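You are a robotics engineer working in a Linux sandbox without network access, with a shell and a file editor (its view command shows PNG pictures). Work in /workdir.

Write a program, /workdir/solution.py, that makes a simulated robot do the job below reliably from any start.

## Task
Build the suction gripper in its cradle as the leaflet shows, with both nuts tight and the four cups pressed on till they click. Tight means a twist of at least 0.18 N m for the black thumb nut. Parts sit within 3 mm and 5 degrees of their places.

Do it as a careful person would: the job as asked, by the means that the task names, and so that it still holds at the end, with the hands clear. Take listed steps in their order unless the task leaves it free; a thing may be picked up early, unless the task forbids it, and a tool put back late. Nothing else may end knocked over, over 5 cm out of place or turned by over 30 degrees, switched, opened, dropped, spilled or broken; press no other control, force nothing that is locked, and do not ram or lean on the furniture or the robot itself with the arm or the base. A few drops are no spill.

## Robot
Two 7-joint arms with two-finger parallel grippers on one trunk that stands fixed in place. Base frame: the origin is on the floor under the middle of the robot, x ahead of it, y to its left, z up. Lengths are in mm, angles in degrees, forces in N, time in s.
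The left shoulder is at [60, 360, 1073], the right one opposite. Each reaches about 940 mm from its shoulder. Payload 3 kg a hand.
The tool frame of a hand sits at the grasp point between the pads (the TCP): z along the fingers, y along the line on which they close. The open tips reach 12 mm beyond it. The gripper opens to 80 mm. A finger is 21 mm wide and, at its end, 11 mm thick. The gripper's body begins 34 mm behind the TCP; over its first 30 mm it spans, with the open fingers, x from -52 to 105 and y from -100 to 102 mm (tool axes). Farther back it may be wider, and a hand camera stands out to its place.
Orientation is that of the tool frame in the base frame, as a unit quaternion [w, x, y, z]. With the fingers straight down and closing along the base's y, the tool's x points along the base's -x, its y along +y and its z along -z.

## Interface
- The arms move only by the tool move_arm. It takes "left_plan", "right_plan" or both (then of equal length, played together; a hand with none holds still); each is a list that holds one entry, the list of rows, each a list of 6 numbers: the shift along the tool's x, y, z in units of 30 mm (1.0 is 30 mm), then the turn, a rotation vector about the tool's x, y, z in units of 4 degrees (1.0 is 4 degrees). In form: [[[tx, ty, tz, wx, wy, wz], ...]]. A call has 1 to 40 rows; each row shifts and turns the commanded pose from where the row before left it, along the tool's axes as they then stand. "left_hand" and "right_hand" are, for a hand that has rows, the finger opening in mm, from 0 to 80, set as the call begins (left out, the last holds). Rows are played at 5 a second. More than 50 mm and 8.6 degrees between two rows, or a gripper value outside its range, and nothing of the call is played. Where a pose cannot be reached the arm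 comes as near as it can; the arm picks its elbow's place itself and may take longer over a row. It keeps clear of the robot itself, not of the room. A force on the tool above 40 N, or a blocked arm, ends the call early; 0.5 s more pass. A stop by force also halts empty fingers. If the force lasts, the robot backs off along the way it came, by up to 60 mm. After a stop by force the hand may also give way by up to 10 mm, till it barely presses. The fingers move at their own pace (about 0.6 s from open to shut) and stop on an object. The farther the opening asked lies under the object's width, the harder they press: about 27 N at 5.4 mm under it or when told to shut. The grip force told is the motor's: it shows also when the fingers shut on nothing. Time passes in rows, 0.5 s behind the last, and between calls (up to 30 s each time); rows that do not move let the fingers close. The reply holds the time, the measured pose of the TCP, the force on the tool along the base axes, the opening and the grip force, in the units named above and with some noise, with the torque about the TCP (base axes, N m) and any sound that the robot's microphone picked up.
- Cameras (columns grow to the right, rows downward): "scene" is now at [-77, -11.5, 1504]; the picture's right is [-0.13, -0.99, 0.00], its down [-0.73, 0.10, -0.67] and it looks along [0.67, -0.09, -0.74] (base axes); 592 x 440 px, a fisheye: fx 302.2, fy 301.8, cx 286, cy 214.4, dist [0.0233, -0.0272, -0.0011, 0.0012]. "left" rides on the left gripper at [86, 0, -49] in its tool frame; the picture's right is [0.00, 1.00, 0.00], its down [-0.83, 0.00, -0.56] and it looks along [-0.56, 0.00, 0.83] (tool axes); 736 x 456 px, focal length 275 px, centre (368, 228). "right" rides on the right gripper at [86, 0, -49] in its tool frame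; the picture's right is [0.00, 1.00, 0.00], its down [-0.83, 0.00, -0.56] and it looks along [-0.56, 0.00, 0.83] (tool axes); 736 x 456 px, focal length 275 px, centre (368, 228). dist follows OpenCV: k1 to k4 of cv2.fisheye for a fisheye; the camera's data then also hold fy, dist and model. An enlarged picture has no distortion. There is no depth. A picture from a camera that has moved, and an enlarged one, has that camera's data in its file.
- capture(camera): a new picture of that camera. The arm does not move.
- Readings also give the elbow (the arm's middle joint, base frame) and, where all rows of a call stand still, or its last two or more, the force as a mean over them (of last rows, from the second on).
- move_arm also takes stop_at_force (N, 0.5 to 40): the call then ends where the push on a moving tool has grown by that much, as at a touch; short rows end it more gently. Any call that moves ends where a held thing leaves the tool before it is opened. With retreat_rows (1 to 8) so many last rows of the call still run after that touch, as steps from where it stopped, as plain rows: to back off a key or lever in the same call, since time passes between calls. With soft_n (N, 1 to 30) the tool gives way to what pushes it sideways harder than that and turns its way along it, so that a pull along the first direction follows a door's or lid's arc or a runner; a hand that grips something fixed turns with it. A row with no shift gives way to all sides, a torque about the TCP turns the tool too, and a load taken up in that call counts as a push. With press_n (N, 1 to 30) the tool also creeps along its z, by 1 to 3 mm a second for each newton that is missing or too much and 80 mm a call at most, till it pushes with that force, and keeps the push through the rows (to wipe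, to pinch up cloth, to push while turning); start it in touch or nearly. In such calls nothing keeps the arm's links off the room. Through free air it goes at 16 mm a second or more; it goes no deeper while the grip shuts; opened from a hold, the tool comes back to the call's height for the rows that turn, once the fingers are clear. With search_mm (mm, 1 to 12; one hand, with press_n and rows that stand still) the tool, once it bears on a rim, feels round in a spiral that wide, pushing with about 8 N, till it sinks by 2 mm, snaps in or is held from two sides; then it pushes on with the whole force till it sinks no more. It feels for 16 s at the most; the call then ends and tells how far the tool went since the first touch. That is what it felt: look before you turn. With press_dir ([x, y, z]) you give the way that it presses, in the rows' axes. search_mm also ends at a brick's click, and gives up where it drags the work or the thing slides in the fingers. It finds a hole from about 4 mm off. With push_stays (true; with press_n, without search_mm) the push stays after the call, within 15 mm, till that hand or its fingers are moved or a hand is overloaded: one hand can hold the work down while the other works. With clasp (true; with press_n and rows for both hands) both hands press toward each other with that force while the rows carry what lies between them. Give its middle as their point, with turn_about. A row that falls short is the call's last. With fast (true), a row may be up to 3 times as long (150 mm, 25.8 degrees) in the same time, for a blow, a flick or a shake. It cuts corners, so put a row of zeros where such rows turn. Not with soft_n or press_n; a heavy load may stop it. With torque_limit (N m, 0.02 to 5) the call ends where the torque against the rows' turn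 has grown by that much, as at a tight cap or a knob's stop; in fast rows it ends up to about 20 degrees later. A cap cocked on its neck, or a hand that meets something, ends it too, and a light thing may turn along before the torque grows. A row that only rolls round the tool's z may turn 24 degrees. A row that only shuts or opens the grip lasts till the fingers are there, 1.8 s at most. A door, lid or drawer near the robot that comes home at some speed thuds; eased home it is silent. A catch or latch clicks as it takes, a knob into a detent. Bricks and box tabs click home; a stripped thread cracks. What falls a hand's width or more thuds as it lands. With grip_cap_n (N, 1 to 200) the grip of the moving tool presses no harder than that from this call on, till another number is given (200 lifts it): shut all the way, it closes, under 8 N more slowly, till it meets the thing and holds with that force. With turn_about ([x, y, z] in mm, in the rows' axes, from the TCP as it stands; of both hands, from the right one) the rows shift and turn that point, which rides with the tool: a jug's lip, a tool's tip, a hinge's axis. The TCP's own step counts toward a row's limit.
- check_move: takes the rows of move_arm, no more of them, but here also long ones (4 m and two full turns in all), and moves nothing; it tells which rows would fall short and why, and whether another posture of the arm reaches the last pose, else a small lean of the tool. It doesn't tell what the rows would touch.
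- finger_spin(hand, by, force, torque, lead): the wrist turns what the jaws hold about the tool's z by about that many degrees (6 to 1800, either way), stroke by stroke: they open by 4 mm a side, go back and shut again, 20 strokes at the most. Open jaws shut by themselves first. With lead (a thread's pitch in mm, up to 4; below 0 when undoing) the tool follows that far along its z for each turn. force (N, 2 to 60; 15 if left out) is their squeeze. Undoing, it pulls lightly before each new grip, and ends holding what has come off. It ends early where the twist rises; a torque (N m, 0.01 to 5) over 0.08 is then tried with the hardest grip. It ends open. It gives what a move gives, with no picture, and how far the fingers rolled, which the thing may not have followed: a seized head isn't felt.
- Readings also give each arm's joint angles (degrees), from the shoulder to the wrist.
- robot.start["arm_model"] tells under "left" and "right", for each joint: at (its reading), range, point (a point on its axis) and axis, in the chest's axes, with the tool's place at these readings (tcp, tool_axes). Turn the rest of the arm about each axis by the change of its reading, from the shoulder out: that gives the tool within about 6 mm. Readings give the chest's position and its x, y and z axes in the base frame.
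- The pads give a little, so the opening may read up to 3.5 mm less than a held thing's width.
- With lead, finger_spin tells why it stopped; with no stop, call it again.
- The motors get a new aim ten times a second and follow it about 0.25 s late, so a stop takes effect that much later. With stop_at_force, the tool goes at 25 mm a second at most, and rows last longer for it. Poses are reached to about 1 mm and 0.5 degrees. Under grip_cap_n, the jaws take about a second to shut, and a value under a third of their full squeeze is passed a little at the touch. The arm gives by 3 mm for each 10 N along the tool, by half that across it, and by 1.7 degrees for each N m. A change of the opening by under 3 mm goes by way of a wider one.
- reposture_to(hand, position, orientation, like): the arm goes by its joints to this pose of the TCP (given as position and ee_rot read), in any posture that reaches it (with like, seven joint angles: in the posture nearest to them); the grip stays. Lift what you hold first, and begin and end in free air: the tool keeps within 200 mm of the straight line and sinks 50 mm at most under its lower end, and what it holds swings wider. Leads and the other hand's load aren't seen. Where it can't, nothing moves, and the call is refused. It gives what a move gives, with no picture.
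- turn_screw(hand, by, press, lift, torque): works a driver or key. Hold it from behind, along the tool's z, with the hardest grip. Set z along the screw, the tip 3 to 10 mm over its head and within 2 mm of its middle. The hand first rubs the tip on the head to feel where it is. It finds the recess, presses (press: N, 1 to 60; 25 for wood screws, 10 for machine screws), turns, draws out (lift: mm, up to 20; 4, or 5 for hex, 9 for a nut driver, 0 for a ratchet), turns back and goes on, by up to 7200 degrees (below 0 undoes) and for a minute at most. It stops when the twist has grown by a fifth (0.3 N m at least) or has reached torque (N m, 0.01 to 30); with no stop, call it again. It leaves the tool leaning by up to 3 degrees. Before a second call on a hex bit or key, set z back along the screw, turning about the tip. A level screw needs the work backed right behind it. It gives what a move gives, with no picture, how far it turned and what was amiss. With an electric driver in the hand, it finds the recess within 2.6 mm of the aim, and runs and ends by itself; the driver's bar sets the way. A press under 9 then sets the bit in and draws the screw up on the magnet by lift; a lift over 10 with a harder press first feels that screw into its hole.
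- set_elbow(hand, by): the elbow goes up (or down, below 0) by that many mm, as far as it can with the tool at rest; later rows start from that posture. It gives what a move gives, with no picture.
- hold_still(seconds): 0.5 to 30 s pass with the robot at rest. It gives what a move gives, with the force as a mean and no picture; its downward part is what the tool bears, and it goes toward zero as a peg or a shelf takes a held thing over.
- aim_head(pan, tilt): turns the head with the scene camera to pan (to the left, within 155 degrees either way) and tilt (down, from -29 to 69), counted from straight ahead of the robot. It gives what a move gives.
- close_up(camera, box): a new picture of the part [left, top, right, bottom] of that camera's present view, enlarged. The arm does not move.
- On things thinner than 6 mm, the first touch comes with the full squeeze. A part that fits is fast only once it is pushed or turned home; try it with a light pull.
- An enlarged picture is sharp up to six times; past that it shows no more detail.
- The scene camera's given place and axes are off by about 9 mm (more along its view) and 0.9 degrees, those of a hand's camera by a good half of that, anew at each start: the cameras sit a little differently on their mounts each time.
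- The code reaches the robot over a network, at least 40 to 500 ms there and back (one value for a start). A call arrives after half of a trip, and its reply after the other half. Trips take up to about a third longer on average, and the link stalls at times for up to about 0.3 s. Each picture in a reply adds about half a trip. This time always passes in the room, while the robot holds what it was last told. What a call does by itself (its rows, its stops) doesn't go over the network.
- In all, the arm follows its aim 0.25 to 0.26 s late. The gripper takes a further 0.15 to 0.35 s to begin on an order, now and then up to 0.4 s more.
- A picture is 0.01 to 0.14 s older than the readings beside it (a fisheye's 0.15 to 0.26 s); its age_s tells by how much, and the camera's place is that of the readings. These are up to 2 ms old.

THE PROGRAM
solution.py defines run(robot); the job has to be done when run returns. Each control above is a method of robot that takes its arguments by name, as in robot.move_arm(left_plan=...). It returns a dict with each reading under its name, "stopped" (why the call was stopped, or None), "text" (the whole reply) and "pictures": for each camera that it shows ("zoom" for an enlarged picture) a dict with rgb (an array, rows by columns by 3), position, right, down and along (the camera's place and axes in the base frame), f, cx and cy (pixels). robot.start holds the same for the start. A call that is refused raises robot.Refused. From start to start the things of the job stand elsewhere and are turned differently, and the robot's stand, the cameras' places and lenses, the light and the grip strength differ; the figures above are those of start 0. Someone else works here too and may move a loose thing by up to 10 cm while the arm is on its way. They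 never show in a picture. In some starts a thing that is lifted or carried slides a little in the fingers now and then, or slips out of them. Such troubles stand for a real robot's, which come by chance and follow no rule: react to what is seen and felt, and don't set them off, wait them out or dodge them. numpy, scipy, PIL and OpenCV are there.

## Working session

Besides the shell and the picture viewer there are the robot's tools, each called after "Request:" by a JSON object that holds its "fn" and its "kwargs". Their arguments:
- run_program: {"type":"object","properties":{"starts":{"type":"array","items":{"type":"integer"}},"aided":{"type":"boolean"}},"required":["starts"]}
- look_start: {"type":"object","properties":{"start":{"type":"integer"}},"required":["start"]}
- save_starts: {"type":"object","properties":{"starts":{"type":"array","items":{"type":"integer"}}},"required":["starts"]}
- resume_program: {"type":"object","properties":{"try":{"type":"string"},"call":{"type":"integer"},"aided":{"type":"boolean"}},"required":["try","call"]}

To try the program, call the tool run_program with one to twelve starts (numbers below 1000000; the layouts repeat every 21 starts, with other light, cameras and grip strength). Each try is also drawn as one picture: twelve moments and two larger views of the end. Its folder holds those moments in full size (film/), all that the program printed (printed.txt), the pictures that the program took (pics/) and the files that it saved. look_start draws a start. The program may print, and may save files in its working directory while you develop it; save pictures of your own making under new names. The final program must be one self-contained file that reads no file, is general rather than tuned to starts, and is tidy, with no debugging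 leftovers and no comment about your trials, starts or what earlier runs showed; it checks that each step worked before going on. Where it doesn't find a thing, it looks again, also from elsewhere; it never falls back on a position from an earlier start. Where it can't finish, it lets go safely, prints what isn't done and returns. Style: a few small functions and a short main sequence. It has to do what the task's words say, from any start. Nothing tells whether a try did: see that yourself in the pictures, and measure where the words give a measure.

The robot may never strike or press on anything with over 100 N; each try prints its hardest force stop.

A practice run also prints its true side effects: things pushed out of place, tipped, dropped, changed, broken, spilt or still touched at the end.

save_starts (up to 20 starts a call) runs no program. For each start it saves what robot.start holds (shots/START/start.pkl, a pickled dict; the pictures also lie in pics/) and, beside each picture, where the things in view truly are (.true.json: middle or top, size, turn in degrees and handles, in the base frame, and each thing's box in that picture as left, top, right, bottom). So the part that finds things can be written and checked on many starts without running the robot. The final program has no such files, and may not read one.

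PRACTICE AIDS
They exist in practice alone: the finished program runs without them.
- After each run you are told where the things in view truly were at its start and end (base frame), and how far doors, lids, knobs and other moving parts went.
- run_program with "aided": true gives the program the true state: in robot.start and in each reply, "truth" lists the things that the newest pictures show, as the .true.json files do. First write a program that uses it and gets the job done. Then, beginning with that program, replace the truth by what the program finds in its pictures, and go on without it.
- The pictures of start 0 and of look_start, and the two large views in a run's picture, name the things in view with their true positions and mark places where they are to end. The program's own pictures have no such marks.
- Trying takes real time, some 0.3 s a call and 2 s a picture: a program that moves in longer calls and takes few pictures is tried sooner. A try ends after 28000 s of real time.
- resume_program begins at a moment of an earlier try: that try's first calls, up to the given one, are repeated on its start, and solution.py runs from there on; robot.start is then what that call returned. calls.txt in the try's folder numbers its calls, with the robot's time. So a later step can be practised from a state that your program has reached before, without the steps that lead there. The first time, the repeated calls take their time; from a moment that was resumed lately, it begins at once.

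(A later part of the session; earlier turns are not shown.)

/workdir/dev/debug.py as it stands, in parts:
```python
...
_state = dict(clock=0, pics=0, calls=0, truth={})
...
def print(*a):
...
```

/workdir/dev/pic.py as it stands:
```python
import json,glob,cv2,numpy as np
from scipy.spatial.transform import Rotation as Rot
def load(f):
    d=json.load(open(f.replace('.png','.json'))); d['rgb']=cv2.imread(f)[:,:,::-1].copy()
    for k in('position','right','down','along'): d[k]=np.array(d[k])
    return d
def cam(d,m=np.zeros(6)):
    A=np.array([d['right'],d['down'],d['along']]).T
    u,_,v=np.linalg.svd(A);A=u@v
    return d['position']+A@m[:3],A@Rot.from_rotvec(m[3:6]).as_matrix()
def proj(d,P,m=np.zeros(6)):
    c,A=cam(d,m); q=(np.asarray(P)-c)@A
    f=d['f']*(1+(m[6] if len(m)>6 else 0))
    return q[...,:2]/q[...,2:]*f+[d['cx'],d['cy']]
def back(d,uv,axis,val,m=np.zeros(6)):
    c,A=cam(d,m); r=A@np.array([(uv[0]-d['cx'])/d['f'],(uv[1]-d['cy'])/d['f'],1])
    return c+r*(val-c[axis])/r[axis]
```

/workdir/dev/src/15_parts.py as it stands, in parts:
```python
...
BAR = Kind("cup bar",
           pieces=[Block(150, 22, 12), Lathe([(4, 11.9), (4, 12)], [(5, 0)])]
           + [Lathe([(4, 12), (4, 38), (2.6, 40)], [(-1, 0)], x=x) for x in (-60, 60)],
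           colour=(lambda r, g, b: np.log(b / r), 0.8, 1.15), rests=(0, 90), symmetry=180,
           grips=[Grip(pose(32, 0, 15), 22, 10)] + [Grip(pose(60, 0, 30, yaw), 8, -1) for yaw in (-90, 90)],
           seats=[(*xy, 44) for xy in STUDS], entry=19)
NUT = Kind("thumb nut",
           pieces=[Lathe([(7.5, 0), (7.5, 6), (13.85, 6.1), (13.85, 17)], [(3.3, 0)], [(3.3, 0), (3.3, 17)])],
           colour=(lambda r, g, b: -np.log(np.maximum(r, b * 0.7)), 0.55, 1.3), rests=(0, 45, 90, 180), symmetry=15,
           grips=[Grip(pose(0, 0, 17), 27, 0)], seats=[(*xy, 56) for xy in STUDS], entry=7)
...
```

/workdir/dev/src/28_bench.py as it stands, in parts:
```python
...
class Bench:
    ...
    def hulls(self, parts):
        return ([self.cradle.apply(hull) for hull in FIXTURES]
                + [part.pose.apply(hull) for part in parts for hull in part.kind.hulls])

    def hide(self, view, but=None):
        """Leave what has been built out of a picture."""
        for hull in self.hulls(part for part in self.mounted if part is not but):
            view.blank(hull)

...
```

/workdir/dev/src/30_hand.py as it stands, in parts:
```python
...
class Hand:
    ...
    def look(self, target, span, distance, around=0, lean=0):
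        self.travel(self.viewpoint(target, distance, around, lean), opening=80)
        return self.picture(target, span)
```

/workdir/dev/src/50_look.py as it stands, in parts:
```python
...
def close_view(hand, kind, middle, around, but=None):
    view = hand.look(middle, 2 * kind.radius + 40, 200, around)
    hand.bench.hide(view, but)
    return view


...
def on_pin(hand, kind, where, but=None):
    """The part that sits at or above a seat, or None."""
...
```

```bash
cd /workdir && cat dev/src/40_plan.py dev/src/50_look.py dev/src/60_steps.py dev/debug.py dev/build.sh
```

```text
# ---------------------------------------------------------------- planning

# A way to take a part: the tool's pose, the part's pose in the tool, and whether it can go onto its pin so.
Hold = namedtuple("Hold", "effort kind tool held width direct")
# What to do with a part: it goes to a seat, or else to a bare spot.
Plan = namedtuple("Plan", "effort hand part hold seat spot")


def easiest(options):
    return min((option for option in options if option and option.effort < np.inf),
               key=lambda option: option.effort, default=None)


def holds(hand, part, ground):
    """The easiest way to take the part, for each grip and each lean of the fingers against its axis.

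    Leaning fingers may also stop short and take it with their tips, which reaches farther.
    """
    kind, floor = part.kind, max(part.points[:, 2].min(), TABLE)
    for grip, lean, short in product(kind.grips, range(-180, 180, 10), (0, 8)):
        if abs(abs(lean) - part.tilt) > 46 or short and (part.tilt > 15 or abs(lean) < 30):
            continue
        R = turn("y", lean) @ DOWN
        grasp = grip.pose @ Pose(np.array([short * np.sign(lean), 0, np.abs(R[2]) @ PAD - PAD[2]]), R)
        tools = part.pose @ kind.spins @ grasp
        rise = np.maximum(floor + 2.9 - tools.spread(np.vstack(fingers(grip.width + GAP)))[..., 2].min(1), 0)
        inside = -rise[:, None] * tools.R[:, 2] * (1, 0, 1)
        tools = tools.raised(rise)
        effort = hand.effort(tools, grip.width + GAP, ground) + np.where((np.abs(inside) < 0.85 * PAD + 1e-6).all(1), 0, np.inf)
        best = effort.argmin()
        if effort[best] < np.inf:
            yield Hold(effort[best] + 3 * short, kind, tools.pick(best), Pose(inside[best], np.eye(3)) @ grasp.inverse(),
                       grip.width, abs(lean) <= grip.lean and part.tilt < 15)


def onto_seat(hand, hold, seat, ground):
    """The effort of bringing a held part to its seat, and the part's pose there."""
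    targets = seat @ hold.kind.spins
    effort = hand.effort(targets @ hold.held.inverse(), hold.width + GAP, ground)
    return effort.min(), Pose(seat.p, targets.R[effort.argmin()])


def onto_spot(hand, hold, spot, ground):
    """The effort of setting a held part down on a spot, and its pose there.

    It is left upright, or leaning so little that it rights itself, or else on its side.
    """
    heading, lean = grid(np.arange(0, 360, 15), np.arange(-40, 41, 10)).reshape(-1, 2).T
    R = turn("z", heading) @ turn("y", lean) @ DOWN @ hold.held.R
    left = tilt(R[..., 2])
    wanted = (left < 23) | (np.abs(left - 90) < 23)
    if not wanted.any():
        return np.inf, None
    targets = hold.kind.resting(R[wanted], *spot, TABLE)
    room = ground.room[ground.bench.cells(targets.spread(hold.kind.points[::5]))].min(1)
    effort = hand.effort(targets @ hold.held.inverse(), hold.width + GAP, ground)
    effort += 3 * np.minimum(left[wanted], 90) + np.where(room > 15, 0, np.inf)
    return effort.min(), targets.pick(effort.argmin())


def direct_plan(hand, part, seats, ground):
    """The easiest way for this hand to take the part straight to one of the seats, or None."""
    def plan(hold, seat):
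        where = hand.cradle @ pose(*seat)
        effort = hold.effort + onto_seat(hand, hold, where, ground)[0] + np.linalg.norm(where.p - part.middle) / 25
        return Plan(effort, hand, part, hold, seat, None)

    return easiest(plan(hold, seat) for hold in holds(hand, part, ground) if hold.direct for seat in seats)


def bare_spots(near, ground):
    """Spots of bare wood, the near and roomy ones first."""
    spots, room = Bench.SPOTS[::10, ::10].reshape(-1, 3), ground.room[::10, ::10].ravel()
    spots, room = spots[room > 34], room[room > 34]
    return spots[np.argsort(np.linalg.norm(spots - near, axis=1) - 6 * np.minimum(room, 60)), :2]


def relay_plan(hand, hands, part, seats, ground):
    """The easiest way for this hand to stand the part where some hand can take it on, or None."""
    kind, ways = part.kind, list(holds(hand, part, ground))
    for spot in bare_spots(part.middle, ground) if ways else ():
        there = Part(kind, pose(*spot, TABLE, bearing(part.pose.R[:, 0])))
        takers = [other for other in hands if other.slack(there.middle, DOWN) > 10]
        if hand.slack(there.middle, DOWN) > -40 and any(direct_plan(other, there, seats, ground) for other in takers):
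            plan = easiest(Plan(hold.effort + onto_spot(hand, hold, spot, ground)[0], hand, part, hold, None, spot)
                           for hold in ways)
            if plan:
                return plan
    return None


def best_plan(takers, hands, parts, seats):
    """The easiest way for one of the takers to bring one of the parts to a seat, or else nearer to one; or None."""
    tries = [(hand, part, hand.bench.ground(but=part)) for part in parts for hand in takers]
    return (easiest(direct_plan(hand, part, seats, ground) for hand, part, ground in tries)
            or easiest(relay_plan(hand, hands, part, seats, ground) for hand, part, ground in tries))


# ---------------------------------------------------------------- looking

def get_bearings(hand):
    """Find the cradle and calibrate the hand's camera on it."""
    for x, y, offset in ((720, 60, 0), (760, -60, 25), (650, 200, -25)):
        view = hand.look(np.array([x, y * hand.side, TABLE]), 600, 380)
        hand.wood = bench_colour(view)
        rough = find_cradle(view, hand.wood)
        if rough:
            views = [hand.look(rough.p + 35 * UP, 230, distance, around + offset, lean)
                     for distance, around, lean in ((250, -60, 0), (280, 20, -15), (250, 110, 10), (260, 180, 25))]
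            hand.mount, hand.cradle = calibrate(views, rough)
        if hand.cradle:
            hand.bench.cradle = hand.cradle
            return
    raise Failed("the cradle was not found")


def scan(hand, target, around=0):
    """Look at a stretch of the bench and note the bare wood and the loose parts there."""
    bench = hand.bench
    view = hand.look(target * (1, 1, 0) + TABLE * UP, 290, 280, around)
    bench.note_wood(view, hand.wood)
    bench.hide(view)
    kinds = [kind for kind in KINDS if sum(part.kind is kind for part in bench.mounted) < len(kind.seats)]
    found = [part for kind in kinds for part in find_parts(kind, view, hand.wood, target, 110)]
    bench.loose = distinct(bench.loose + [part for part in found if bench.within(part.middle)])


def survey(hand, around=0):
    """Scan the hand's half of the bench."""
    for row, x in enumerate((-120, 20, 160)):
        for y in (90, 280, 470)[::(-1) ** row]:
            scan(hand, hand.cradle.apply((x, y * hand.side, 0)), around)


def close_view(hand, kind, middle, around, but=None):
    view = hand.look(middle, 2 * kind.radius + 40, 200, around)
    hand.bench.hide(view, but)
    return view


def locate(hand, part):
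    """Measure a loose part from two sides; it is struck from the list if it isn't there."""
    kind, views, found = part.kind, [], []
    hand.bench.loose.remove(part)
    for around in (0, 150, 75):
        views.append(close_view(hand, kind, part.middle, around))
        found += find_parts(kind, views[-1], hand.wood, part.middle, 10)
        if len(views) > 1 and found:
            break
    score, where = max((fit(kind, guess.pose, views, RESTING) for guess in found), key=lambda f: f[0], default=(0, None))
    log("locate", kind.name, score, [(round(g.score, 2), round(g.tilt)) for g in found], where and where.apply(kind.middle), where and tilt(where.R[:, 2]))
    if score < 0.4:
        raise Failed(f"the {kind.name} is not where it was thought to be")
    if tilt(where.R[:, 2]) < 4 or kind is SLEEVE and tilt(where.R[:, 2]) > 176:
        where = pose(*(where.apply(kind.middle) - kind.middle), bearing(where.R[:, 0]))
    hand.bench.loose.append(Part(kind, where, score))
    return hand.bench.loose[-1]


def check_unmoved(hand, part):
    """From above the part, make sure that it still stands where it was measured."""
    view = hand.picture(part.middle, 2 * part.kind.radius + 20)
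    score, where = fit(part.kind, part.pose, [view], np.eye(6))
    log("unmoved", score, where.apply(part.kind.middle) - part.middle)
    if score < 0.3 or np.linalg.norm(where.apply(part.kind.middle) - part.middle) > 3:
        hand.bench.loose.remove(part)
        raise Failed(f"the {part.kind.name} has been moved")


def measure_load(hand):
    """See how the part lies between the pads, where it may have slid or swung."""
    kind, tool = hand.load.kind, hand.pose
    view = hand.picture((tool @ hand.load.held).apply(kind.middle), 2 * kind.radius + 25)
    play = block_diag(tool.R * (0.7, 0.5, 1.5), tool.R * (1, 2, 0.5))
    fits = []
    for drop, swung in product((0, 4, 8), (0, -6, 6)):
        guess = (tool @ Pose(np.zeros(3), turn("y", swung)) @ hand.load.held).raised(-drop)
        score, where = fit(kind, guess, [view], play)
        fits.append((score - 0.03 * bool(drop or swung), where))
    score, where = max(fits, key=lambda f: f[0])
    held = tool.inverse() @ where
    log("load", score, fits[0][0], held.p - hand.load.held.p, Rotation.from_matrix(held.R @ hand.load.held.R.T).as_rotvec(degrees=True))
    if score < 0.3:
        raise Failed(f"the {kind.name} lies badly in the fingers")
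    hand.load = hand.load._replace(held=held)


def on_pin(hand, kind, where, but=None):
    """The part that sits at or above a seat, or None."""
    views = [close_view(hand, kind, where.apply(kind.middle), around, but) for around in (150, 0)]
    fits = [fit(kind, where.raised(height), views, np.diag([2, 2, 2, 1, 1, 2.0])) for height in range(0, kind.entry, 4)]
    score, where = max(fits, key=lambda f: f[0])
    log("on_pin", kind.name, score, [round(f[0], 2) for f in fits], hand.cradle.inverse().apply(where.p), tilt(where.R[:, 2]), bearing(where.R[:, 0]))
    return Part(kind, where, score) if score > 0.4 else None


def measure_seat(hand, kind, seat):
    """A seat's pose; for a stem it is taken from the bar, which has some play between the ribs."""
    where = hand.cradle @ pose(*seat)
    if seat[:2] in STUDS:
        return where
    bar = min((part for part in hand.bench.mounted if part.kind is BAR), key=lambda part: np.linalg.norm(part.middle - where.p))
    seen = on_pin(hand, BAR, hand.cradle @ pose(0, seat[1], BAR.seats[0][2]), but=bar)
    if not seen:
        raise Failed("a bar is not seen in its place")
    return pose(*seen.pose.apply((seat[0], 0, 30))[:2], where.p[2])


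# ---------------------------------------------------------------- handling

def grasp(hand, part, hold):
    """Come down around the part and shut the fingers on it."""
    hand.travel(hold.tool.raised(50), opening=hold.width + GAP)
    check_unmoved(hand, part)
    hand.move(hold.tool.raised(38), step=8)
    if hand.feel(hold.tool, 5, 5) and hand.pose.p[2] > hold.tool.p[2] + 3:
        hand.bench.bumps += [hand.pose.apply(finger[finger[:, 2] > 11]) for finger in fingers(hold.width + GAP)]
        raise Failed(f"the fingers met something beside the {part.kind.name}")
    short = hold.tool.inverse().apply(hand.pose.p) * (1, 0, 1)
    log("grasp", hold.tool.inverse().apply(hand.pose.p), hand.reply["stopped"])
    hand.load = hold._replace(held=Pose(hold.held.p - short, hold.held.R))
    hand.bench.loose = [other for other in hand.bench.loose if other is not part]
    hand.play([STILL] * 2, opening=0)
    log("shut", hand.reading("opening"), hand.reading("finger_force"), hand.reading("contact_force"))


def let_go(hand):
    """Open the fingers a little and rise clear."""
    opening, hand.load = hand.reading("opening") + GAP if hand.load else hand.reading("opening"), None
    hand.play([STILL] * 2, opening=min(opening, 80))
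    hand.move(hand.pose.raised(45), step=10)


def set_down(hand, spots):
    """Stand the held part on the first of these spots that will do."""
    kind, ground = hand.load.kind, hand.bench.ground()
    for spot in spots:
        effort, target = onto_spot(hand, hand.load, spot, ground)
        if effort < np.inf:
            hand.travel((target @ hand.load.held.inverse()).raised(20))
            hand.feel((target @ hand.load.held.inverse()).raised(-3), 2, 3)
            log("set down", spot, (hand.pose @ hand.load.held).p - target.p, tilt(target.R[:, 2]), hand.reply["stopped"])
            let_go(hand)
            upright = tilt(target.R[:, 2]) < 45
            hand.bench.loose.append(Part(kind, pose(*target.p[:2], TABLE, bearing(target.R[:, 0])) if upright else target))
            return
    raise Failed(f"no place to put the {kind.name} down")


def press(hand, force, **options):
    """Push straight down, whichever way the tool leans."""
    hand.play([STILL] * 8, press_n=force, press_dir=(-hand.pose.R[2]).tolist(), **options)
    log("press", options, hand.reply["text"].split("\n")[-3:], hand.pose.p)


def thread_on(hand, seat):
    """Lower the held part over its pin, feeling for the hole where it bears on the tip."""
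    kind = hand.load.kind
    for _ in range(3):
        effort, target = onto_seat(hand, hand.load, seat, hand.bench.ground())
        if effort == np.inf:
            break
        hand.travel((target @ hand.load.held.inverse()).raised(kind.entry + 14))
        measure_load(hand)
        tool = target @ hand.load.held.inverse()
        if kind is NUT and (tilt(-tool.R[:, 2]) > 3 or np.linalg.norm(hand.load.held.p[:2]) > 1.5):
            break
        for height in (8, 3):
            hand.move(tool.raised(kind.entry + height), step=3)
            log("  hover", hand.pose.p - tool.raised(kind.entry + height).p)
        hand.feel(tool.raised(-2), 1.5, 4)
        log("  felt", hand.pose.p - tool.p, hand.reading("contact_force"), hand.reply["stopped"] and "stopped")
        gap = kind.entry - 1.2 if kind is NUT else 2
        if hand.pose.p[2] > tool.p[2] + gap:
            press(hand, 10, search_mm=4)
        if hand.pose.p[2] < tool.p[2] + gap:
            return
    raise Failed(f"the {kind.name} did not go onto its pin")


def tighten(hand):
    """Run the nut in the fingers down its stud; returns whether it came tight."""
    hand.load = None
    for torque in (0.28, 0.28, 0.24, 0.22):
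        stopped = hand.call(hand.robot.finger_spin, hand=hand.name, by=1200, force=15, torque=torque, lead=1.0)
        log("spin", hand.reply["fingers rolled"], stopped, hand.pose.p)
        if stopped and "torque asked for" in stopped:
            return True
    return False


def fasten(hand):
    """Make the held part fast on its pin and let go; returns whether that was felt or heard."""
    kind, fast = hand.load.kind, True
    if kind is NUT:
        fast = tighten(hand)
    elif kind is CUP:
        for force in (12, 25):
            if force == 12 or not hand.clicked:
                press(hand, force)
        fast = hand.clicked
    let_go(hand)
    return fast


def recover(hand):
    """After a mishap: put down what is still held, get clear and see what lies around."""
    place = hand.pose.p
    if hand.load:
        set_down(hand, bare_spots(place, hand.bench.ground()))
    else:
        hand.travel(hand.pose.raised(60))
        scan(hand, place)


# ---------------------------------------------------------------- the job

def use(hand, hands):
    """Get the other arm out of the way."""
    for other in hands:
        if other is not hand:
            other.park()
    return hand


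def choose(hands, kind, seats):
    """The next thing to do for this kind of part; the bench is searched again if none is known."""
    bench = hands[0].bench
    for around in (None, 50, 150):
        if around:
            bench.loose = []
            for hand in hands:
                survey(use(hand, hands), around)
        for least in (0.36, 0):
            plan = best_plan(hands, hands, [part for part in bench.loose if part.kind is kind and part.score > least], seats)
            if plan:
                return plan
    raise Failed(f"no {kind.name} was found within reach")


def move_aside(plan):
    grasp(plan.hand, plan.part, plan.hold)
    set_down(plan.hand, [plan.spot])


def mount(plan):
    """Bring the planned part to its seat and make it fast; returns the part as it is seen there, or None."""
    hand, kind, fast = plan.hand, plan.part.kind, False
    seat = measure_seat(hand, kind, plan.seat)
    hand.clicked = False
    try:
        grasp(hand, plan.part, plan.hold)
        thread_on(hand, seat)
        fast = fasten(hand)
    except Failed as trouble:
        print(f"Trying again: {trouble}.")
        recover(hand)
    part = on_pin(hand, kind, seat)
    return part if part and fast and part.pose.p[2] < seat.p[2] + 2.5 else None


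def mount_all(hands, kind):
    """One step of the leaflet: all the parts of a kind."""
    seats = list(kind.seats)
    for _ in range(5 * len(seats) + 4):
        rough = choose(hands, kind, seats)
        hand = use(rough.hand, hands)
        try:
            plan = best_plan([hand], hands, [locate(hand, rough.part)], seats)
            log("PLAN", kind.name, hand.name, plan and (plan.seat, plan.spot, round(plan.effort), round(tilt(-plan.hold.tool.R[:, 2])), round(hand.roll(*plan.hold.tool)), round(hand.slack(*plan.hold.tool))))
            if plan and not plan.seat:
                move_aside(plan)
            elif plan and (part := mount(plan)):
                hand.bench.mounted.append(part)
                seats.remove(plan.seat)
        except Failed as trouble:
            print(f"Trying again: {trouble}.")
            recover(hand)
        if not seats:
            return
    raise Failed(f"a {kind.name} could not be mounted")


def run(robot):
    bench = Bench()
    hands = [Hand(robot, bench, name) for name in ("left", "right")]
    try:
        for hand in hands:
            get_bearings(use(hand, hands))
            survey(hand)
        log("SURVEY", [(part.kind.name[-3:], part.middle[:2].round().tolist(), round(part.score, 2), round(part.tilt)) for part in bench.loose])
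        for kind in KINDS:
            mount_all(hands, kind)
        print("The suction gripper is built.")
    except Failed as trouble:
        print(f"Not finished: {trouble}.")
    for hand in hands:
        hand.park()


np.set_printoptions(precision=2, suppress=True, linewidth=250)
_state = dict(clock=0, pics=0, calls=0, truth={})
_run, _print = run, print


def print(*a):
    def f(x):
        if isinstance(x, (float, np.floating)): return "%.2f" % x
        if isinstance(x, tuple): return "(" + ",".join(map(f, x)) + ")"
        if isinstance(x, list): return "[" + " ".join(map(f, x)) + "]"
        return str(x)
    _lines.append("%4.0f c%d p%d " % (_state["clock"], _state["calls"], _state["pics"]) + " ".join(map(f, a)))
    open("log.txt", "a").write(_lines[-1] + "\n")


_lines = []
log = print


class Spy:
    def __init__(self, robot):
        self._r, self.start, self.Refused = robot, robot.start, robot.Refused
        self._views = []

    def __getattr__(self, name):
        def call(**k):
            r = getattr(self._r, name)(**k)
            _state["calls"] += 1
            _state["clock"] = r.get("clock", _state["clock"])
            if name == "close_up": _state["pics"] += 1
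            for l in r["text"].split("\n"):
                if l.startswith("heard") or "short" in l or "reach" in l: print("   !", l[:200])
            if r["stopped"] and "as much as was asked" not in r["stopped"] and name == "move_arm": print("   !", r["stopped"][:200])
            return r
        return call


_picture = Hand.picture
_meta = []


def _pic(self, target, span):
    import json
    v = _picture(self, target, span)
    held = self.load and [self.load.kind.name, self.load.held.p.tolist(), self.load.held.R.tolist()]
    open("views.jsonl", "a").write(json.dumps(dict(n=_state["pics"], hand=self.name, tcp=self.pose.p.tolist(), R=self.pose.R.tolist(), given=[v.given.p.tolist(), v.given.R.tolist()],
         mount=self.mount.tolist(), target=np.asarray(target).tolist(), opening=self.reading("opening"), held=held,
         wood=None if self.wood is None else self.wood.tolist(), cradle=self.cradle and [self.cradle.p.tolist(), self.cradle.R.tolist()])) + "\n")
    return v


Hand.picture = _pic


def run(robot):
    import traceback
    try:
        _run(Spy(robot))
    except Exception:
        print(traceback.format_exc())
        _print(traceback.format_exc()[-600:])
    _print("\n".join(l[:140] for l in _lines if any(k in l for k in ("Trying", "finished", "built")))[-700:])
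#!/bin/sh
# debug build: dev/build.sh [extra files]; final build: dev/build.sh final
cd /workdir
if [ "$1" = final ]; then cat dev/src/*.py | grep -v '^ *log(' > solution.py; else cat dev/src/*.py dev/debug.py "$@" > solution.py; fi
python3 -m py_compile solution.py && wc -l solution.py
```

```bash
cd /workdir && cat runs/011_start2/log.txt | cut -c1-260; ls runs/011_start2; head -30 runs/011_start2/calls.txt | cut -c1-200; cat dev/offline.py dev/plantest.py dev/mont.py
```

```text
 168 c58 p28 SURVEY [(cup,[674.00 -405.00],0.85,1) (cup,[560.00 -366.00],0.85,1) (cup,[842.00 -228.00],0.84,1) (cup,[561.00 -111.00],0.82,0) (bar,[649.00 -238.00],0.37,0) (bar,[642.00 253.00],0.32,0) (eve,[597.00 44.00],0.64,1) (eve,[830.00 193.00],0.63,1) (ev
 178 c62 p30 locate cup bar 0.81 [(0.65,0) (0.32,0)] [ 648.98 -238.98  759.98] 0.06
 178 c62 p30 PLAN cup bar right ((0,-78,44),None,27,0,131,221)
 182 c64 p31 unmoved 0.76 [0.46 0.1  0.44]
 186 c66 p31 grasp [0.15 0.04 0.48] None
 188 c67 p31 shut 21.50 22.80 [-0.20 0.30 0.50]
 196 c69 p32 load 0.64 0.64 [ 0.23 -0.15 -0.37] [ 0.   -0.1  -0.19]
 198 c70 p32   hover [-0.29  0.31  0.15]
 200 c71 p32   hover [ 0.61  0.21 -0.15]
 204 c72 p32   felt [0.31 0.31 0.65] [0.70 -0.40 1.30] stopped
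 219 c78 p34 on_pin cup bar 0.44 [0.44 0.36 0.27 0.21 0.19] [  0.7  -77.84  43.82] 0.16 -0.01
 234 c83 p36 locate cup bar 0.72 [(0.58,2) (0.57,2)] [642.87 253.28 758.89] 0.13
 234 c83 p36 PLAN cup bar left ((0,78,44),None,25,0,0,177)
 240 c85 p37 unmoved 0.69 [-0.14 -0.38  0.28]
 244 c87 p37 grasp [0.28 0.89 0.6 ] None
 246 c88 p37 shut 21.20 22.70 [-0.30 -0.40 -0.40]
 248 c89 p37    ! stopped in row 8 (left hand): the held thing left the tool; the commanded pose is now the measured one
 248 c89 p37 Trying again: the cup bar has left the fingers.
 270 c96 p40 on_pin cup bar 0.07 [0.06 0.06 0.05 0.07 0.07] [ 0.43 77.92 56.14] 0.06 -0.31
 280 c100 p42 locate cup bar 0.73 [(0.59,2) (0.57,2)] [643.35 253.26 759.03] 0.11
 280 c100 p42 PLAN cup bar left ((0,78,44),None,25,0,1,176)
 286 c102 p43 unmoved 0.68 [-0.03 -0.63  0.2 ]
 291 c104 p43 grasp [ 0.2   0.61 -0.4 ] None
 292 c105 p43 shut 21.50 23.00 [-0.70 0.90 0.40]
 296 c107 p44 load 0.54 0.54 [-0.24 -0.25 -0.81] [ 0.07  0.19 -0.25]
 299 c108 p44   hover [0.02 0.27 0.63]
 300 c109 p44   hover [ 0.52 -0.33 -0.37]
 305 c110 p44   felt [0.72 0.07 0.03] [0.10 0.60 0.80] stopped
 320 c116 p46 on_pin cup bar 0.46 [0.46 0.44 0.21 0.23 0.16] [ 0.05 78.37 43.83] 0.15 0.17
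 337 c121 p48 locate thumb nut 0.64 [(0.69,1) (0.67,1)] [620.16  87.67 748.59] 0.50
 337 c121 p48 PLAN thumb nut right ((0,78,56),None,5,0,6,77)
 342 c123 p49 unmoved 0.78 [-0.52 -0.29 -0.39]
 346 c125 p49 grasp [-0.93 -0.04 -0.01] None
 348 c126 p49 shut 26.70 22.60 [0.60 -0.10 -0.90]
 351 c128 p50 load 0.70 0.70 [-0.04  0.02  0.17] [ 0.03 -0.18  0.  ]
 354 c129 p50   hover [ 0.28  0.53 -0.63]
 355 c130 p50   hover [ 0.48 -0.27 -0.43]
 357 c131 p50   felt [-0.02  0.13  6.07] [0.40 0.30 -0.10] stopped
 374 c132 p50    ! stopped in row 8 (right hand): it sank and bears again, or is held from two sides; the commanded pose is now the measured one
 374 c132 p50 press {'search_mm': 4} [chest axes: [[1.0, 0.0, 0.0], [0.0, 1.0, 0.0], [0.0, 0.0, 1.0]] head pan, tilt: [6.1, 42.3] stopped in row 8 (right hand): it sank and bears again, or is held from two sides; the commanded pose is now the measured one] [71
 440 c133 p50 spin 1050.00 None [714.5  20.5 817.4]
 504 c134 p50 spin 900.00 None [713.7  20.3 816.1]
 547 c135 p50 spin 235.00 the twist at the wrist rose to the torque asked for [714.3  19.5 816. ]
 560 c141 p52 on_pin thumb nut 0.11 [0.11 0.06] [-0.22 77.68 55.99] 0.02 -0.02
 570 c145 p54 locate thumb nut 0.63 [(0.68,1) (0.66,1)] [ 716.74 -464.56  748.67] 1.13
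 570 c145 p54 PLAN thumb nut right ((0,-78,56),None,14,0,-6,128)
 576 c147 p55 unmoved 0.73 [ 0.3  -0.45 -0.  ]
 580 c149 p55 grasp [-0.48  0.71 -0.03] None
 582 c150 p55 shut 26.80 22.50 [0.20 -0.60 1.10]
 586 c152 p56 load 0.67 0.67 [-0.04 -0.01  0.25] [-0.05 -0.1  -0.  ]
 588 c153 p56   hover [-0.1   0.32 -0.33]
 590 c154 p56   hover [ 0.9   0.32 -0.53]
 591 c155 p56   felt [0.   0.02 6.47] [0.10 -0.20 0.30] stopped
 609 c156 p56 press {'search_mm': 4} [chest position: [-0.1, -0.1, 1073.1] chest axes: [[1.0, 0.0, 0.0003], [0.0, 1.0, 0.0], [-0.0003, 0.0, 1.0]] head pan, tilt: [6.1, 42.3]] [ 714.  -141.2  815.8]
 673 c157 p56 spin 1060.00 None [ 713.9 -138.2  814.6]
 737 c158 p56 spin 900.00 None [ 713.6 -137.7  812.3]
 772 c159 p56 spin 209.00 the twist at the wrist rose to the torque asked for [ 713.4 -138.   812.2]
 784 c165 p58 on_pin thumb nut 0.07 [0.07 0.03] [ -0.04 -78.36  55.57] 0.01 -0.02
1026 c241 p94 Not finished: no thumb nut was found within reach.
calls.txt
film
film.png
log.txt
pics
printed.txt
solution.py
views.jsonl
1 2.3 s move_arm
2 4.2 s move_arm
3 4.4 s close_up
4 7.6 s move_arm
5 7.7 s close_up
6 11.3 s move_arm
7 11.5 s close_up
8 15.5 s move_arm
9 15.6 s close_up
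10 19.0 s move_arm
11 19.1 s close_up
12 29.8 s move_arm
13 29.9 s close_up
14 37.8 s move_arm
15 37.9 s close_up
16 43.5 s move_arm
17 43.7 s close_up
18 50.6 s move_arm
19 50.8 s close_up
20 54.0 s move_arm
21 54.1 s close_up
22 61.3 s move_arm
23 61.5 s close_up
24 68.5 s move_arm
25 68.7 s close_up
26 75.2 s move_arm
27 75.3 s close_up
28 81.8 s move_arm
29 81.9 s close_up
30 85.9 s move_arm
import sys,glob,json,time; sys.path.insert(0,'/workdir/dev')
import pic
exec(''.join(open(f).read() for f in sorted(glob.glob('/workdir/dev/src/*.py'))))
np.set_printoptions(precision=2,suppress=True,linewidth=170)
def draw(view,items,at=None,span=None,size=240):
    im=np.nan_to_num(view.image).astype(np.uint8)[:,:,::-1].copy()
    sc=1; o=np.zeros(2)
    if at is not None:
        h=span/2*view.f/np.linalg.norm(at-view.camera.p); c=view.pixels(at); sc=size/2/h; o=c-h
        im=cv2.warpAffine(im,np.array([[sc,0,-o[0]*sc],[0,sc,-o[1]*sc]]),(size,size))
    for kind,where,txt in items:
        P,_,_=kind.outline(where,view); uv=(view.pixels(P)-o)*sc
        for u in uv: cv2.circle(im,(int(u[0]*8),int(u[1]*8)),5,(0,255,0),-1,shift=3)
        cv2.putText(im,txt,(2,12) if at is not None else tuple(uv.mean(0).astype(int)),0,.4,(255,0,255),1)
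    return im
def sheet(ims,cols,f='/tmp/a.png'):
    ims=list(ims); ims+= [np.zeros_like(ims[0])]*(-len(ims)%cols)
    cv2.imwrite(f,np.vstack([np.hstack(ims[i:i+cols]) for i in range(0,len(ims),cols)]))
import pickle
CAM=Pose(np.array([86,0,-48.8]),Rotation.from_matrix([[0, -0.828, -0.561], [1, 0, 0], [0, -0.561, 0.828]]).as_matrix())
def mkview(l,p,m,opening=80):
    axes=camera_pose(p).R; v=View(p,Pose(l['tcp']+axes@CAM.R.T@CAM.p,axes),m)
    if opening is not None:
        for side in(-1,1): v.blank(Pose(np.array(l['tcp']),np.array(l['R'])).apply((FINGER+(0,opening/2,0))*(1,side,1)))
    return v
def dataset(d):
    J=json.load(open(d+'/log.json')); fs=sorted(glob.glob(d+'/pics/*zoom.png'))
    for h in('left','right'):
        L=[(l,pic.load(f)) for l,f in zip(J['log'],fs) if l['hand']==h]
        try: m,c,wood=pickle.load(open(f'{d}/{h}.pkl','rb')); c=Pose(*c)
        except FileNotFoundError:
            v=mkview(*L[0],np.zeros(6)); wood=bench_colour(v); rough=find_cradle(v,wood)
            m,c=calibrate([mkview(l,p,np.zeros(6)) for l,p in L if l['tag']=='cal'],rough)
            pickle.dump((m,tuple(c),wood),open(f'{d}/{h}.pkl','wb'))
        for l,p in L: yield l['tag'],mkview(l,p,m),wood,c,J['things']
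KN={'bar':BAR,'nut':NUT,'sleeve':SLEEVE,'cup':CUP}
exec(open('/workdir/dev/offline.py').read())
class Rob: pass
def layout(s):
    T={}
    for f in glob.glob(f'/workdir/shots/{s}/pics/*.true.json'):
        for t in json.load(open(f))['things']: T[(t['name'],tuple(t['centre']))]=t
    return list(T.values())
def setup(s,lying=None):
    r=Rob(); r.start=pickle.load(open(f'/workdir/shots/{s}/start.pkl','rb'))
    T=layout(s); b=Bench()
    beam=[t for t in T if 'beam' in t['name']]
    c=beam[0]['centre'] if beam else {0:(714,-129),18:(714,12)}[s]
    b.cradle=pose(c[0],c[1],TABLE)
    l=b.cradle.inverse().apply(b.SPOTS); x,y=l[...,0],l[...,1]
    b.bare=(b.SPOTS[...,0]>520)&(abs(y)<650)&(x<450)&~((abs(x)<88)&(abs(y)<119))&~((x>260)&(abs(y)<220))&~((abs(x-85)<52)&(abs(y-260)<52))&~((abs(x-72)<64)&(abs(y+285)<64))
    for t in T:
        n=t['name'].split()[-1]
        if n in KN:
            k=KN[n]; tl=t['tilt'] if t['tilt']>15 else 0
            R=turn('z',t['yaw']+90*(k is BAR) if lying is None or not tl else lying)@turn('x',tl)
            b.loose.append(Part(k,k.resting(R,*t['centre'][:2],748 if t['foot_top_z'][0]>745 else 740)))
    hands=[Hand(r,b,n) for n in('left','right')]
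    for h in hands: h.cradle=b.cradle
    return b,hands
def lean(R): return tilt(-R[:,2])
def sim(s,lying=None):
    b,hands=setup(s,lying); out=[]; t0=time.time()
    for k in KINDS:
        seats=list(k.seats); n=0
        while seats and n<10:
            n+=1
            p=best_plan(hands,hands,[q for q in b.loose if q.kind is k],seats)
            if not p: out.append(f'NOPLAN {k.name} {[(q.middle-b.cradle.p).round() for q in b.loose if q.kind is k]}'); break
            g=b.ground(but=p.part); b.loose.remove(p.part)
            if p.seat:
                seats.remove(p.seat); b.mounted.append(Part(k,b.cradle@pose(*p.seat))); out.append(f'{k.name.split()[-1][0]}{p.hand.name[0].upper()}{lean(p.hold.tool.R):.0f}')
            else:
                e,t=onto_spot(p.hand,p.hold,p.spot,g)
                b.loose.append(Part(k,pose(*p.spot,TABLE,bearing(t.R[:,0]))))
                out.append(f'[{k.name.split()[-1][0]}{p.hand.name[0].upper()}{lean(p.hold.tool.R):.0f}>{lean((t@p.hold.held.inverse()).R):.0f}/{tilt(t.R[:,2]):.0f} @{p.spot[0]:.0f},{p.spot[1]:.0f}]')
    print(s,'%.0fs'%(time.time()-t0),' '.join(out),flush=True)
if __name__=='__main__':
    for s in map(int,sys.argv[1:]): sim(s)
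import sys,cv2,numpy as np
out=sys.argv[1]; cols=int(sys.argv[2]); sc=float(sys.argv[3]); fs=sys.argv[4:]
ims=[cv2.imread(f) for f in fs]
ims=[cv2.resize(i,None,fx=sc,fy=sc,interpolation=cv2.INTER_AREA) for i in ims]
H=max(i.shape[0] for i in ims);W=max(i.shape[1] for i in ims)
rows=(len(ims)+cols-1)//cols
M=np.zeros((rows*H,cols*W,3),np.uint8)
for k,(i,f) in enumerate(zip(ims,fs)):
    cv2.putText(i,f.split('/')[-1][:-4],(3,14),0,0.5,(255,0,255),1)
    M[k//cols*H:k//cols*H+i.shape[0],k%cols*W:k%cols*W+i.shape[1]]=i
cv2.imwrite(out,M)
```

View /workdir/start0/pics/000_scene.png

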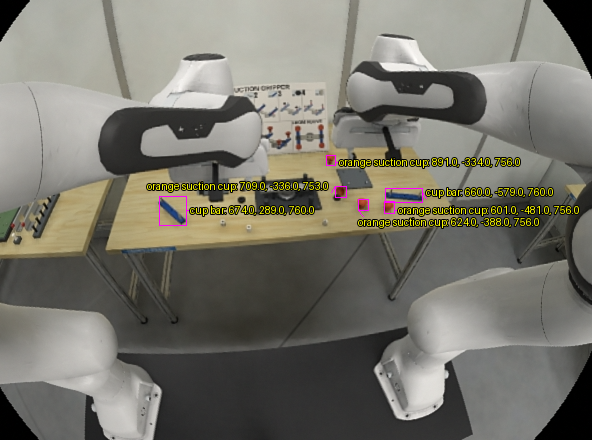

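```bash
cd /workdir && python3 - <<'E'
import re
def sub(f,a,b,n=1):
    s=open(f).read(); assert a in s,(f,a); open(f,'w').write(s.replace(a,b,n))
f='dev/src/50_look.py'
sub(f,'''def close_view(hand, kind, middle, around, but=None):
    view = hand.look(middle, 2 * kind.radius + 40, 200, around)
    hand.bench.hide(view, but)
    return view
''','''def close_view(hand, kind, middle, around):
    return hand.look(middle, 2 * kind.radius + 40, 200, around)
''')
sub(f,'def on_pin(hand, kind, where, but=None):','def on_pin(hand, kind, where):')
sub(f,'around, but) for around in (150, 0)','around) for around in (150, 0)')
sub(f,'''    bar = min((part for part in hand.bench.mounted if part.kind is BAR), key=lambda part: np.linalg.norm(part.middle - where.p))
''','')
sub(f,', BAR.seats[0][2]), but=bar)',', BAR.seats[0][2]))')
f='dev/src/28_bench.py'
sub(f,'def hide(self, view, but=None):','def hide(self, view):')
sub(f,'self.hulls(part for part in self.mounted if part is not but):\n            view.blank','self.hulls(self.mounted):\n            view.blank')
f='dev/src/60_steps.py'
sub(f,'gap = kind.entry - 1.2 if kind is NUT else 2','gap = kind.entry + 0.5 if kind is NUT else 2')
f='dev/debug.py'
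sub(f,'_state = dict(','import time as _t\n_t0, _c0 = _t.time(), _t.process_time()\n_state = dict(wait=0, ')
sub(f,'''"%4.0f c%d p%d " % (_state["clock"], _state["calls"], _state["pics"])''','''"%4.0f c%d p%d [w%.0f r%.0f u%.0f] " % (_state["clock"], _state["calls"], _state["pics"], _t.time() - _t0, _state["wait"], _t.process_time() - _c0)''')
sub(f,'''            r = getattr(self._r, name)(**k)
''','''            t = _t.time()
            r = getattr(self._r, name)(**k)
            _state["wait"] += _t.time() - t
            open("times.txt", "a").write("%d %s %.1f %.1f\\n" % (_state["calls"] + 1, name, r.get("clock", 0) - _state["clock"], _t.time() - t))
''')
E
dev/build.sh
```

```text
1152 solution.py
```

Request:
{"fn": "run_program", "kwargs": {"starts": [2,1], "aided": true}}

```text
start 2: the program ran to its end; ended at 1379 s after 448 calls; force stops 0; side effects: none; picture: runs/012_start2/film.png
truly, at the start (base frame, mm): cup bar middle [643.0, 253.0, 760.0], turned -147.0 degrees; white sleeve middle [599.0, 43.0, 749.0], turned 121.0 degrees; white sleeve middle [785.0, 205.0, 757.0], turned -133.0 degrees; cup bar middle [649.0, -239.0, 760.0], turned -83.0 degrees; white sleeve middle [600.0, 194.0, 749.0], turned -91.0 degrees; white sleeve middle [828.0, 194.0, 757.0], turned 147.0 degrees; black thumb nut middle [620.0, 87.0, 748.0], turned -55.0 degrees; orange suction cup middle [561.0, -366.0, 756.0], turned 87.0 degrees; orange suction cup middle [561.0, -111.0, 756.0], turned -90.0 degrees; black thumb nut middle [718.0, -465.0, 748.0], turned 86.0 degrees; orange suction cup middle [842.0, -229.0, 756.0], turned -161.0 degrees; orange suction cup middle [675.0, -405.0, 756.0], turned 78.0 degrees; gripper beam middle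 [714.0, -59.0, 775.0], turned -90.0 degrees
truly, at the end (base frame, mm): cup bar middle [714.0, 18.0, 804.0], turned -90.0 degrees; white sleeve middle [774.0, -139.0, 805.0], turned 60.0 degrees; white sleeve middle [654.0, -136.0, 805.0], turned -151.0 degrees; cup bar middle [713.0, -137.0, 804.0], turned 89.0 degrees; white sleeve middle [654.0, 18.0, 805.0], turned -101.0 degrees; white sleeve middle [774.0, 18.0, 805.0], turned 128.0 degrees; black thumb nut middle [714.0, 19.0, 804.0], turned -95.0 degrees; orange suction cup middle [654.0, 19.0, 830.0], turned 116.0 degrees; orange suction cup middle [653.0, -136.0, 830.0], turned -103.0 degrees; black thumb nut middle [714.0, -137.0, 804.0], turned 92.0 degrees; orange suction cup middle [774.0, 18.0, 830.0], turned -85.0 degrees; orange suction cup middle [773.0, -139.0, 830.0], turned 92.0 degrees
 721 c158 p57 [w1139 r1038 u100] Trying again: the fingers met something beside the sleeve.
1374 c447 p162 [w2272 r2089 u185] The suction gripper is built.

start 1: the program ran to its end; ended at 550 s after 176 calls; force stops 0; side effects: none; picture: runs/012_start1/film.png
truly, at the start (base frame, mm): cup bar middle [654.0, 284.0, 760.0], turned -33.0 degrees; white sleeve middle [756.0, 232.0, 749.0], turned -132.0 degrees; white sleeve middle [789.0, 335.0, 757.0], turned 117.0 degrees; cup bar middle [680.0, -96.0, 760.0], turned -89.0 degrees; white sleeve middle [599.0, 34.0, 749.0], turned 48.0 degrees; white sleeve middle [633.0, 437.0, 749.0], turned 156.0 degrees; black thumb nut middle [612.0, 333.0, 748.0], turned -168.0 degrees; orange suction cup middle [875.0, -304.0, 756.0], turned 3.0 degrees; orange suction cup middle [885.0, -171.0, 756.0], turned -5.0 degrees;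 black thumb nut middle [623.0, -230.0, 748.0], turned -65.0 degrees; orange suction cup middle [702.0, -305.0, 756.0], turned -87.0 degrees; orange suction cup middle [855.0, -89.0, 756.0], turned -85.0 degrees; gripper beam middle [714.0, 83.0, 775.0], turned -90.0 degrees
truly, at the end (base frame, mm): cup bar middle [713.0, 161.0, 804.0], turned -90.0 degrees; white sleeve middle [756.0, 232.0, 749.0], turned -132.0 degrees; white sleeve middle [789.0, 335.0, 757.0], turned 117.0 degrees; cup bar middle [712.0, 31.0, 807.0], turned 64.0 degrees; white sleeve middle [599.0, 34.0, 749.0], turned 48.0 degrees; white sleeve middle [633.0, 437.0, 749.0], turned 156.0 degrees; black thumb nut middle [612.0, 333.0, 748.0], turned -168.0 degrees; orange suction cup middle [875.0, -304.0, 756.0], turned 3.0 degrees; orange suction cup middle [885.0, -171.0, 756.0], turned -5.0 degrees; black thumb nut middle [623.0, -230.0, 748.0], turned -65.0 degrees; orange suction cup middle [702.0, -305.0, 756.0], turned -87.0 degrees; orange suction cup middle [855.0, -89.0, 756.0], turned -85.0 degrees
 544 c175 p76 [w874 r643 u229] Not finished: no cup bar was found within reach.
```

```bash
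cd /workdir && cat runs/012_start1/log.txt | cut -c1-420; python3 - <<'E'
import collections
for d in ('012_start2','012_start1'):
    T=collections.defaultdict(lambda:[0,0,0])
    for l in open(f'/workdir/runs/{d}/times.txt'):
        n,name,s,w=l.split(); t=T[name]; t[0]+=1;t[1]+=float(s);t[2]+=float(w)
    print(d,{k:[round(x) for x in v] for k,v in T.items()})
E
```

```text
 178 c58 p28 [w286 r202 u84] SURVEY [(cup,[702.00 -306.00],0.84,1) (cup,[856.00 -90.00],0.81,1) (cup,[876.00 -303.00],0.78,1) (cup,[884.00 -172.00],0.63,1) (bar,[653.00 284.00],0.44,3) (bar,[681.00 -97.00],0.42,0) (eve,[752.00 231.00],0.65,0) (eve,[789.00 334.00],0.56,1) (eve,[597.00 32.00],0.56,1) (eve,[631.00 435.00],0.54,1) (nut,[622.00 -230.00],0.44,1) (nut,[778.00 -22.00],0.33,46) (nut,[778.00 184.00],0.33,47) (
 194 c63 p30 [w309 r222 u86] locate cup bar 0.68 [(0.39,1) (0.61,1)] [680.47 -95.87 760.16] 0.67
 194 c63 p30 [w310 r222 u86] PLAN cup bar left ((0,-78,44),None,25,0,-96,49)
 198 c65 p31 [w315 r228 u87] unmoved 0.65 [ 0.5   0.51 -0.41]
 202 c67 p31 [w320 r233 u87] grasp [-0.57 -0.44 -0.44] None
 204 c68 p31 [w322 r235 u87] shut 21.30 21.30 [0.10 0.30 0.60]
 212 c70 p32 [w340 r251 u88] load 0.46 0.46 [ 0.27 -0.2   0.85] [-0.03  0.18  0.05]
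 214 c71 p32 [w343 r255 u88]   hover [-0.28  0.44  0.52]
 216 c72 p32 [w346 r257 u88]   hover [0.02 0.34 0.02]
 218 c73 p32 [w350 r261 u88]   felt [ 1.02  0.24 19.12] [-1.60 -0.30 1.00] stopped
 222 c74 p32 [w357 r269 u88]    ! stopped in row 8 (left hand): it sank and bears again, or is held from two sides; the commanded pose is now the measured one
 222 c74 p32 [w357 r269 u88] press {'search_mm': 4} [chest axes: [[1.0, 0.0, 0.0001], [0.0, 1.0, 0.0], [-0.0001, 0.0, 1.0]] head pan, tilt: [6.7, 54.3] stopped in row 8 (left hand): it sank and bears again, or is held from two sides; the commanded pose is now the measured one] [749.2   5.4 799.6]
 238 c80 p34 [w382 r292 u89] on_pin cup bar 0.22 [0.17 0.18 0.20 0.21 0.22] [  0.41 -77.11  60.26] 0.12 0.14
 249 c84 p36 [w399 r307 u91] locate cup bar 0.67 [(0.43,1) (0.43,1)] [653.45 284.32 758.46] 0.55
 249 c84 p36 [w399 r307 u91] PLAN cup bar left ((0,78,44),None,26,0,107,179)
 259 c86 p37 [w411 r318 u92] unmoved 0.60 [ 0.54 -0.39 -0.37]
 264 c88 p37 [w416 r323 u92] grasp [ 0.31 -0.53  0.7 ] None
 265 c89 p37 [w417 r325 u92] shut 21.70 20.70 [-0.10 0.40 0.30]
 270 c91 p38 [w427 r334 u93] load 0.50 0.50 [-0.43 -0.09 -0.67] [-0.02 -0.09 -0.04]
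 272 c92 p38 [w431 r337 u93]   hover [-0.06  0.31 -0.01]
 274 c93 p38 [w433 r340 u93]   hover [-0.56  0.11  0.99]
 278 c94 p38 [w441 r347 u93]   felt [-0.46  0.11  0.29] [-0.20 0.50 0.20] stopped
 294 c100 p40 [w462 r367 u94] on_pin cup bar 0.62 [0.62 0.55 0.44 0.26 0.27] [-1.09 77.99 43.58] 0.25 0.08
 544 c175 p76 [w874 r643 u229] Not finished: no cup bar was found within reach.
012_start2 {'move_arm': [280, 1052, 1286], 'close_up': [162, -122640, 289], 'finger_spin': [6, 327, 521]}
012_start1 {'move_arm': [100, 550, 503], 'close_up': [76, -20391, 146]}
```

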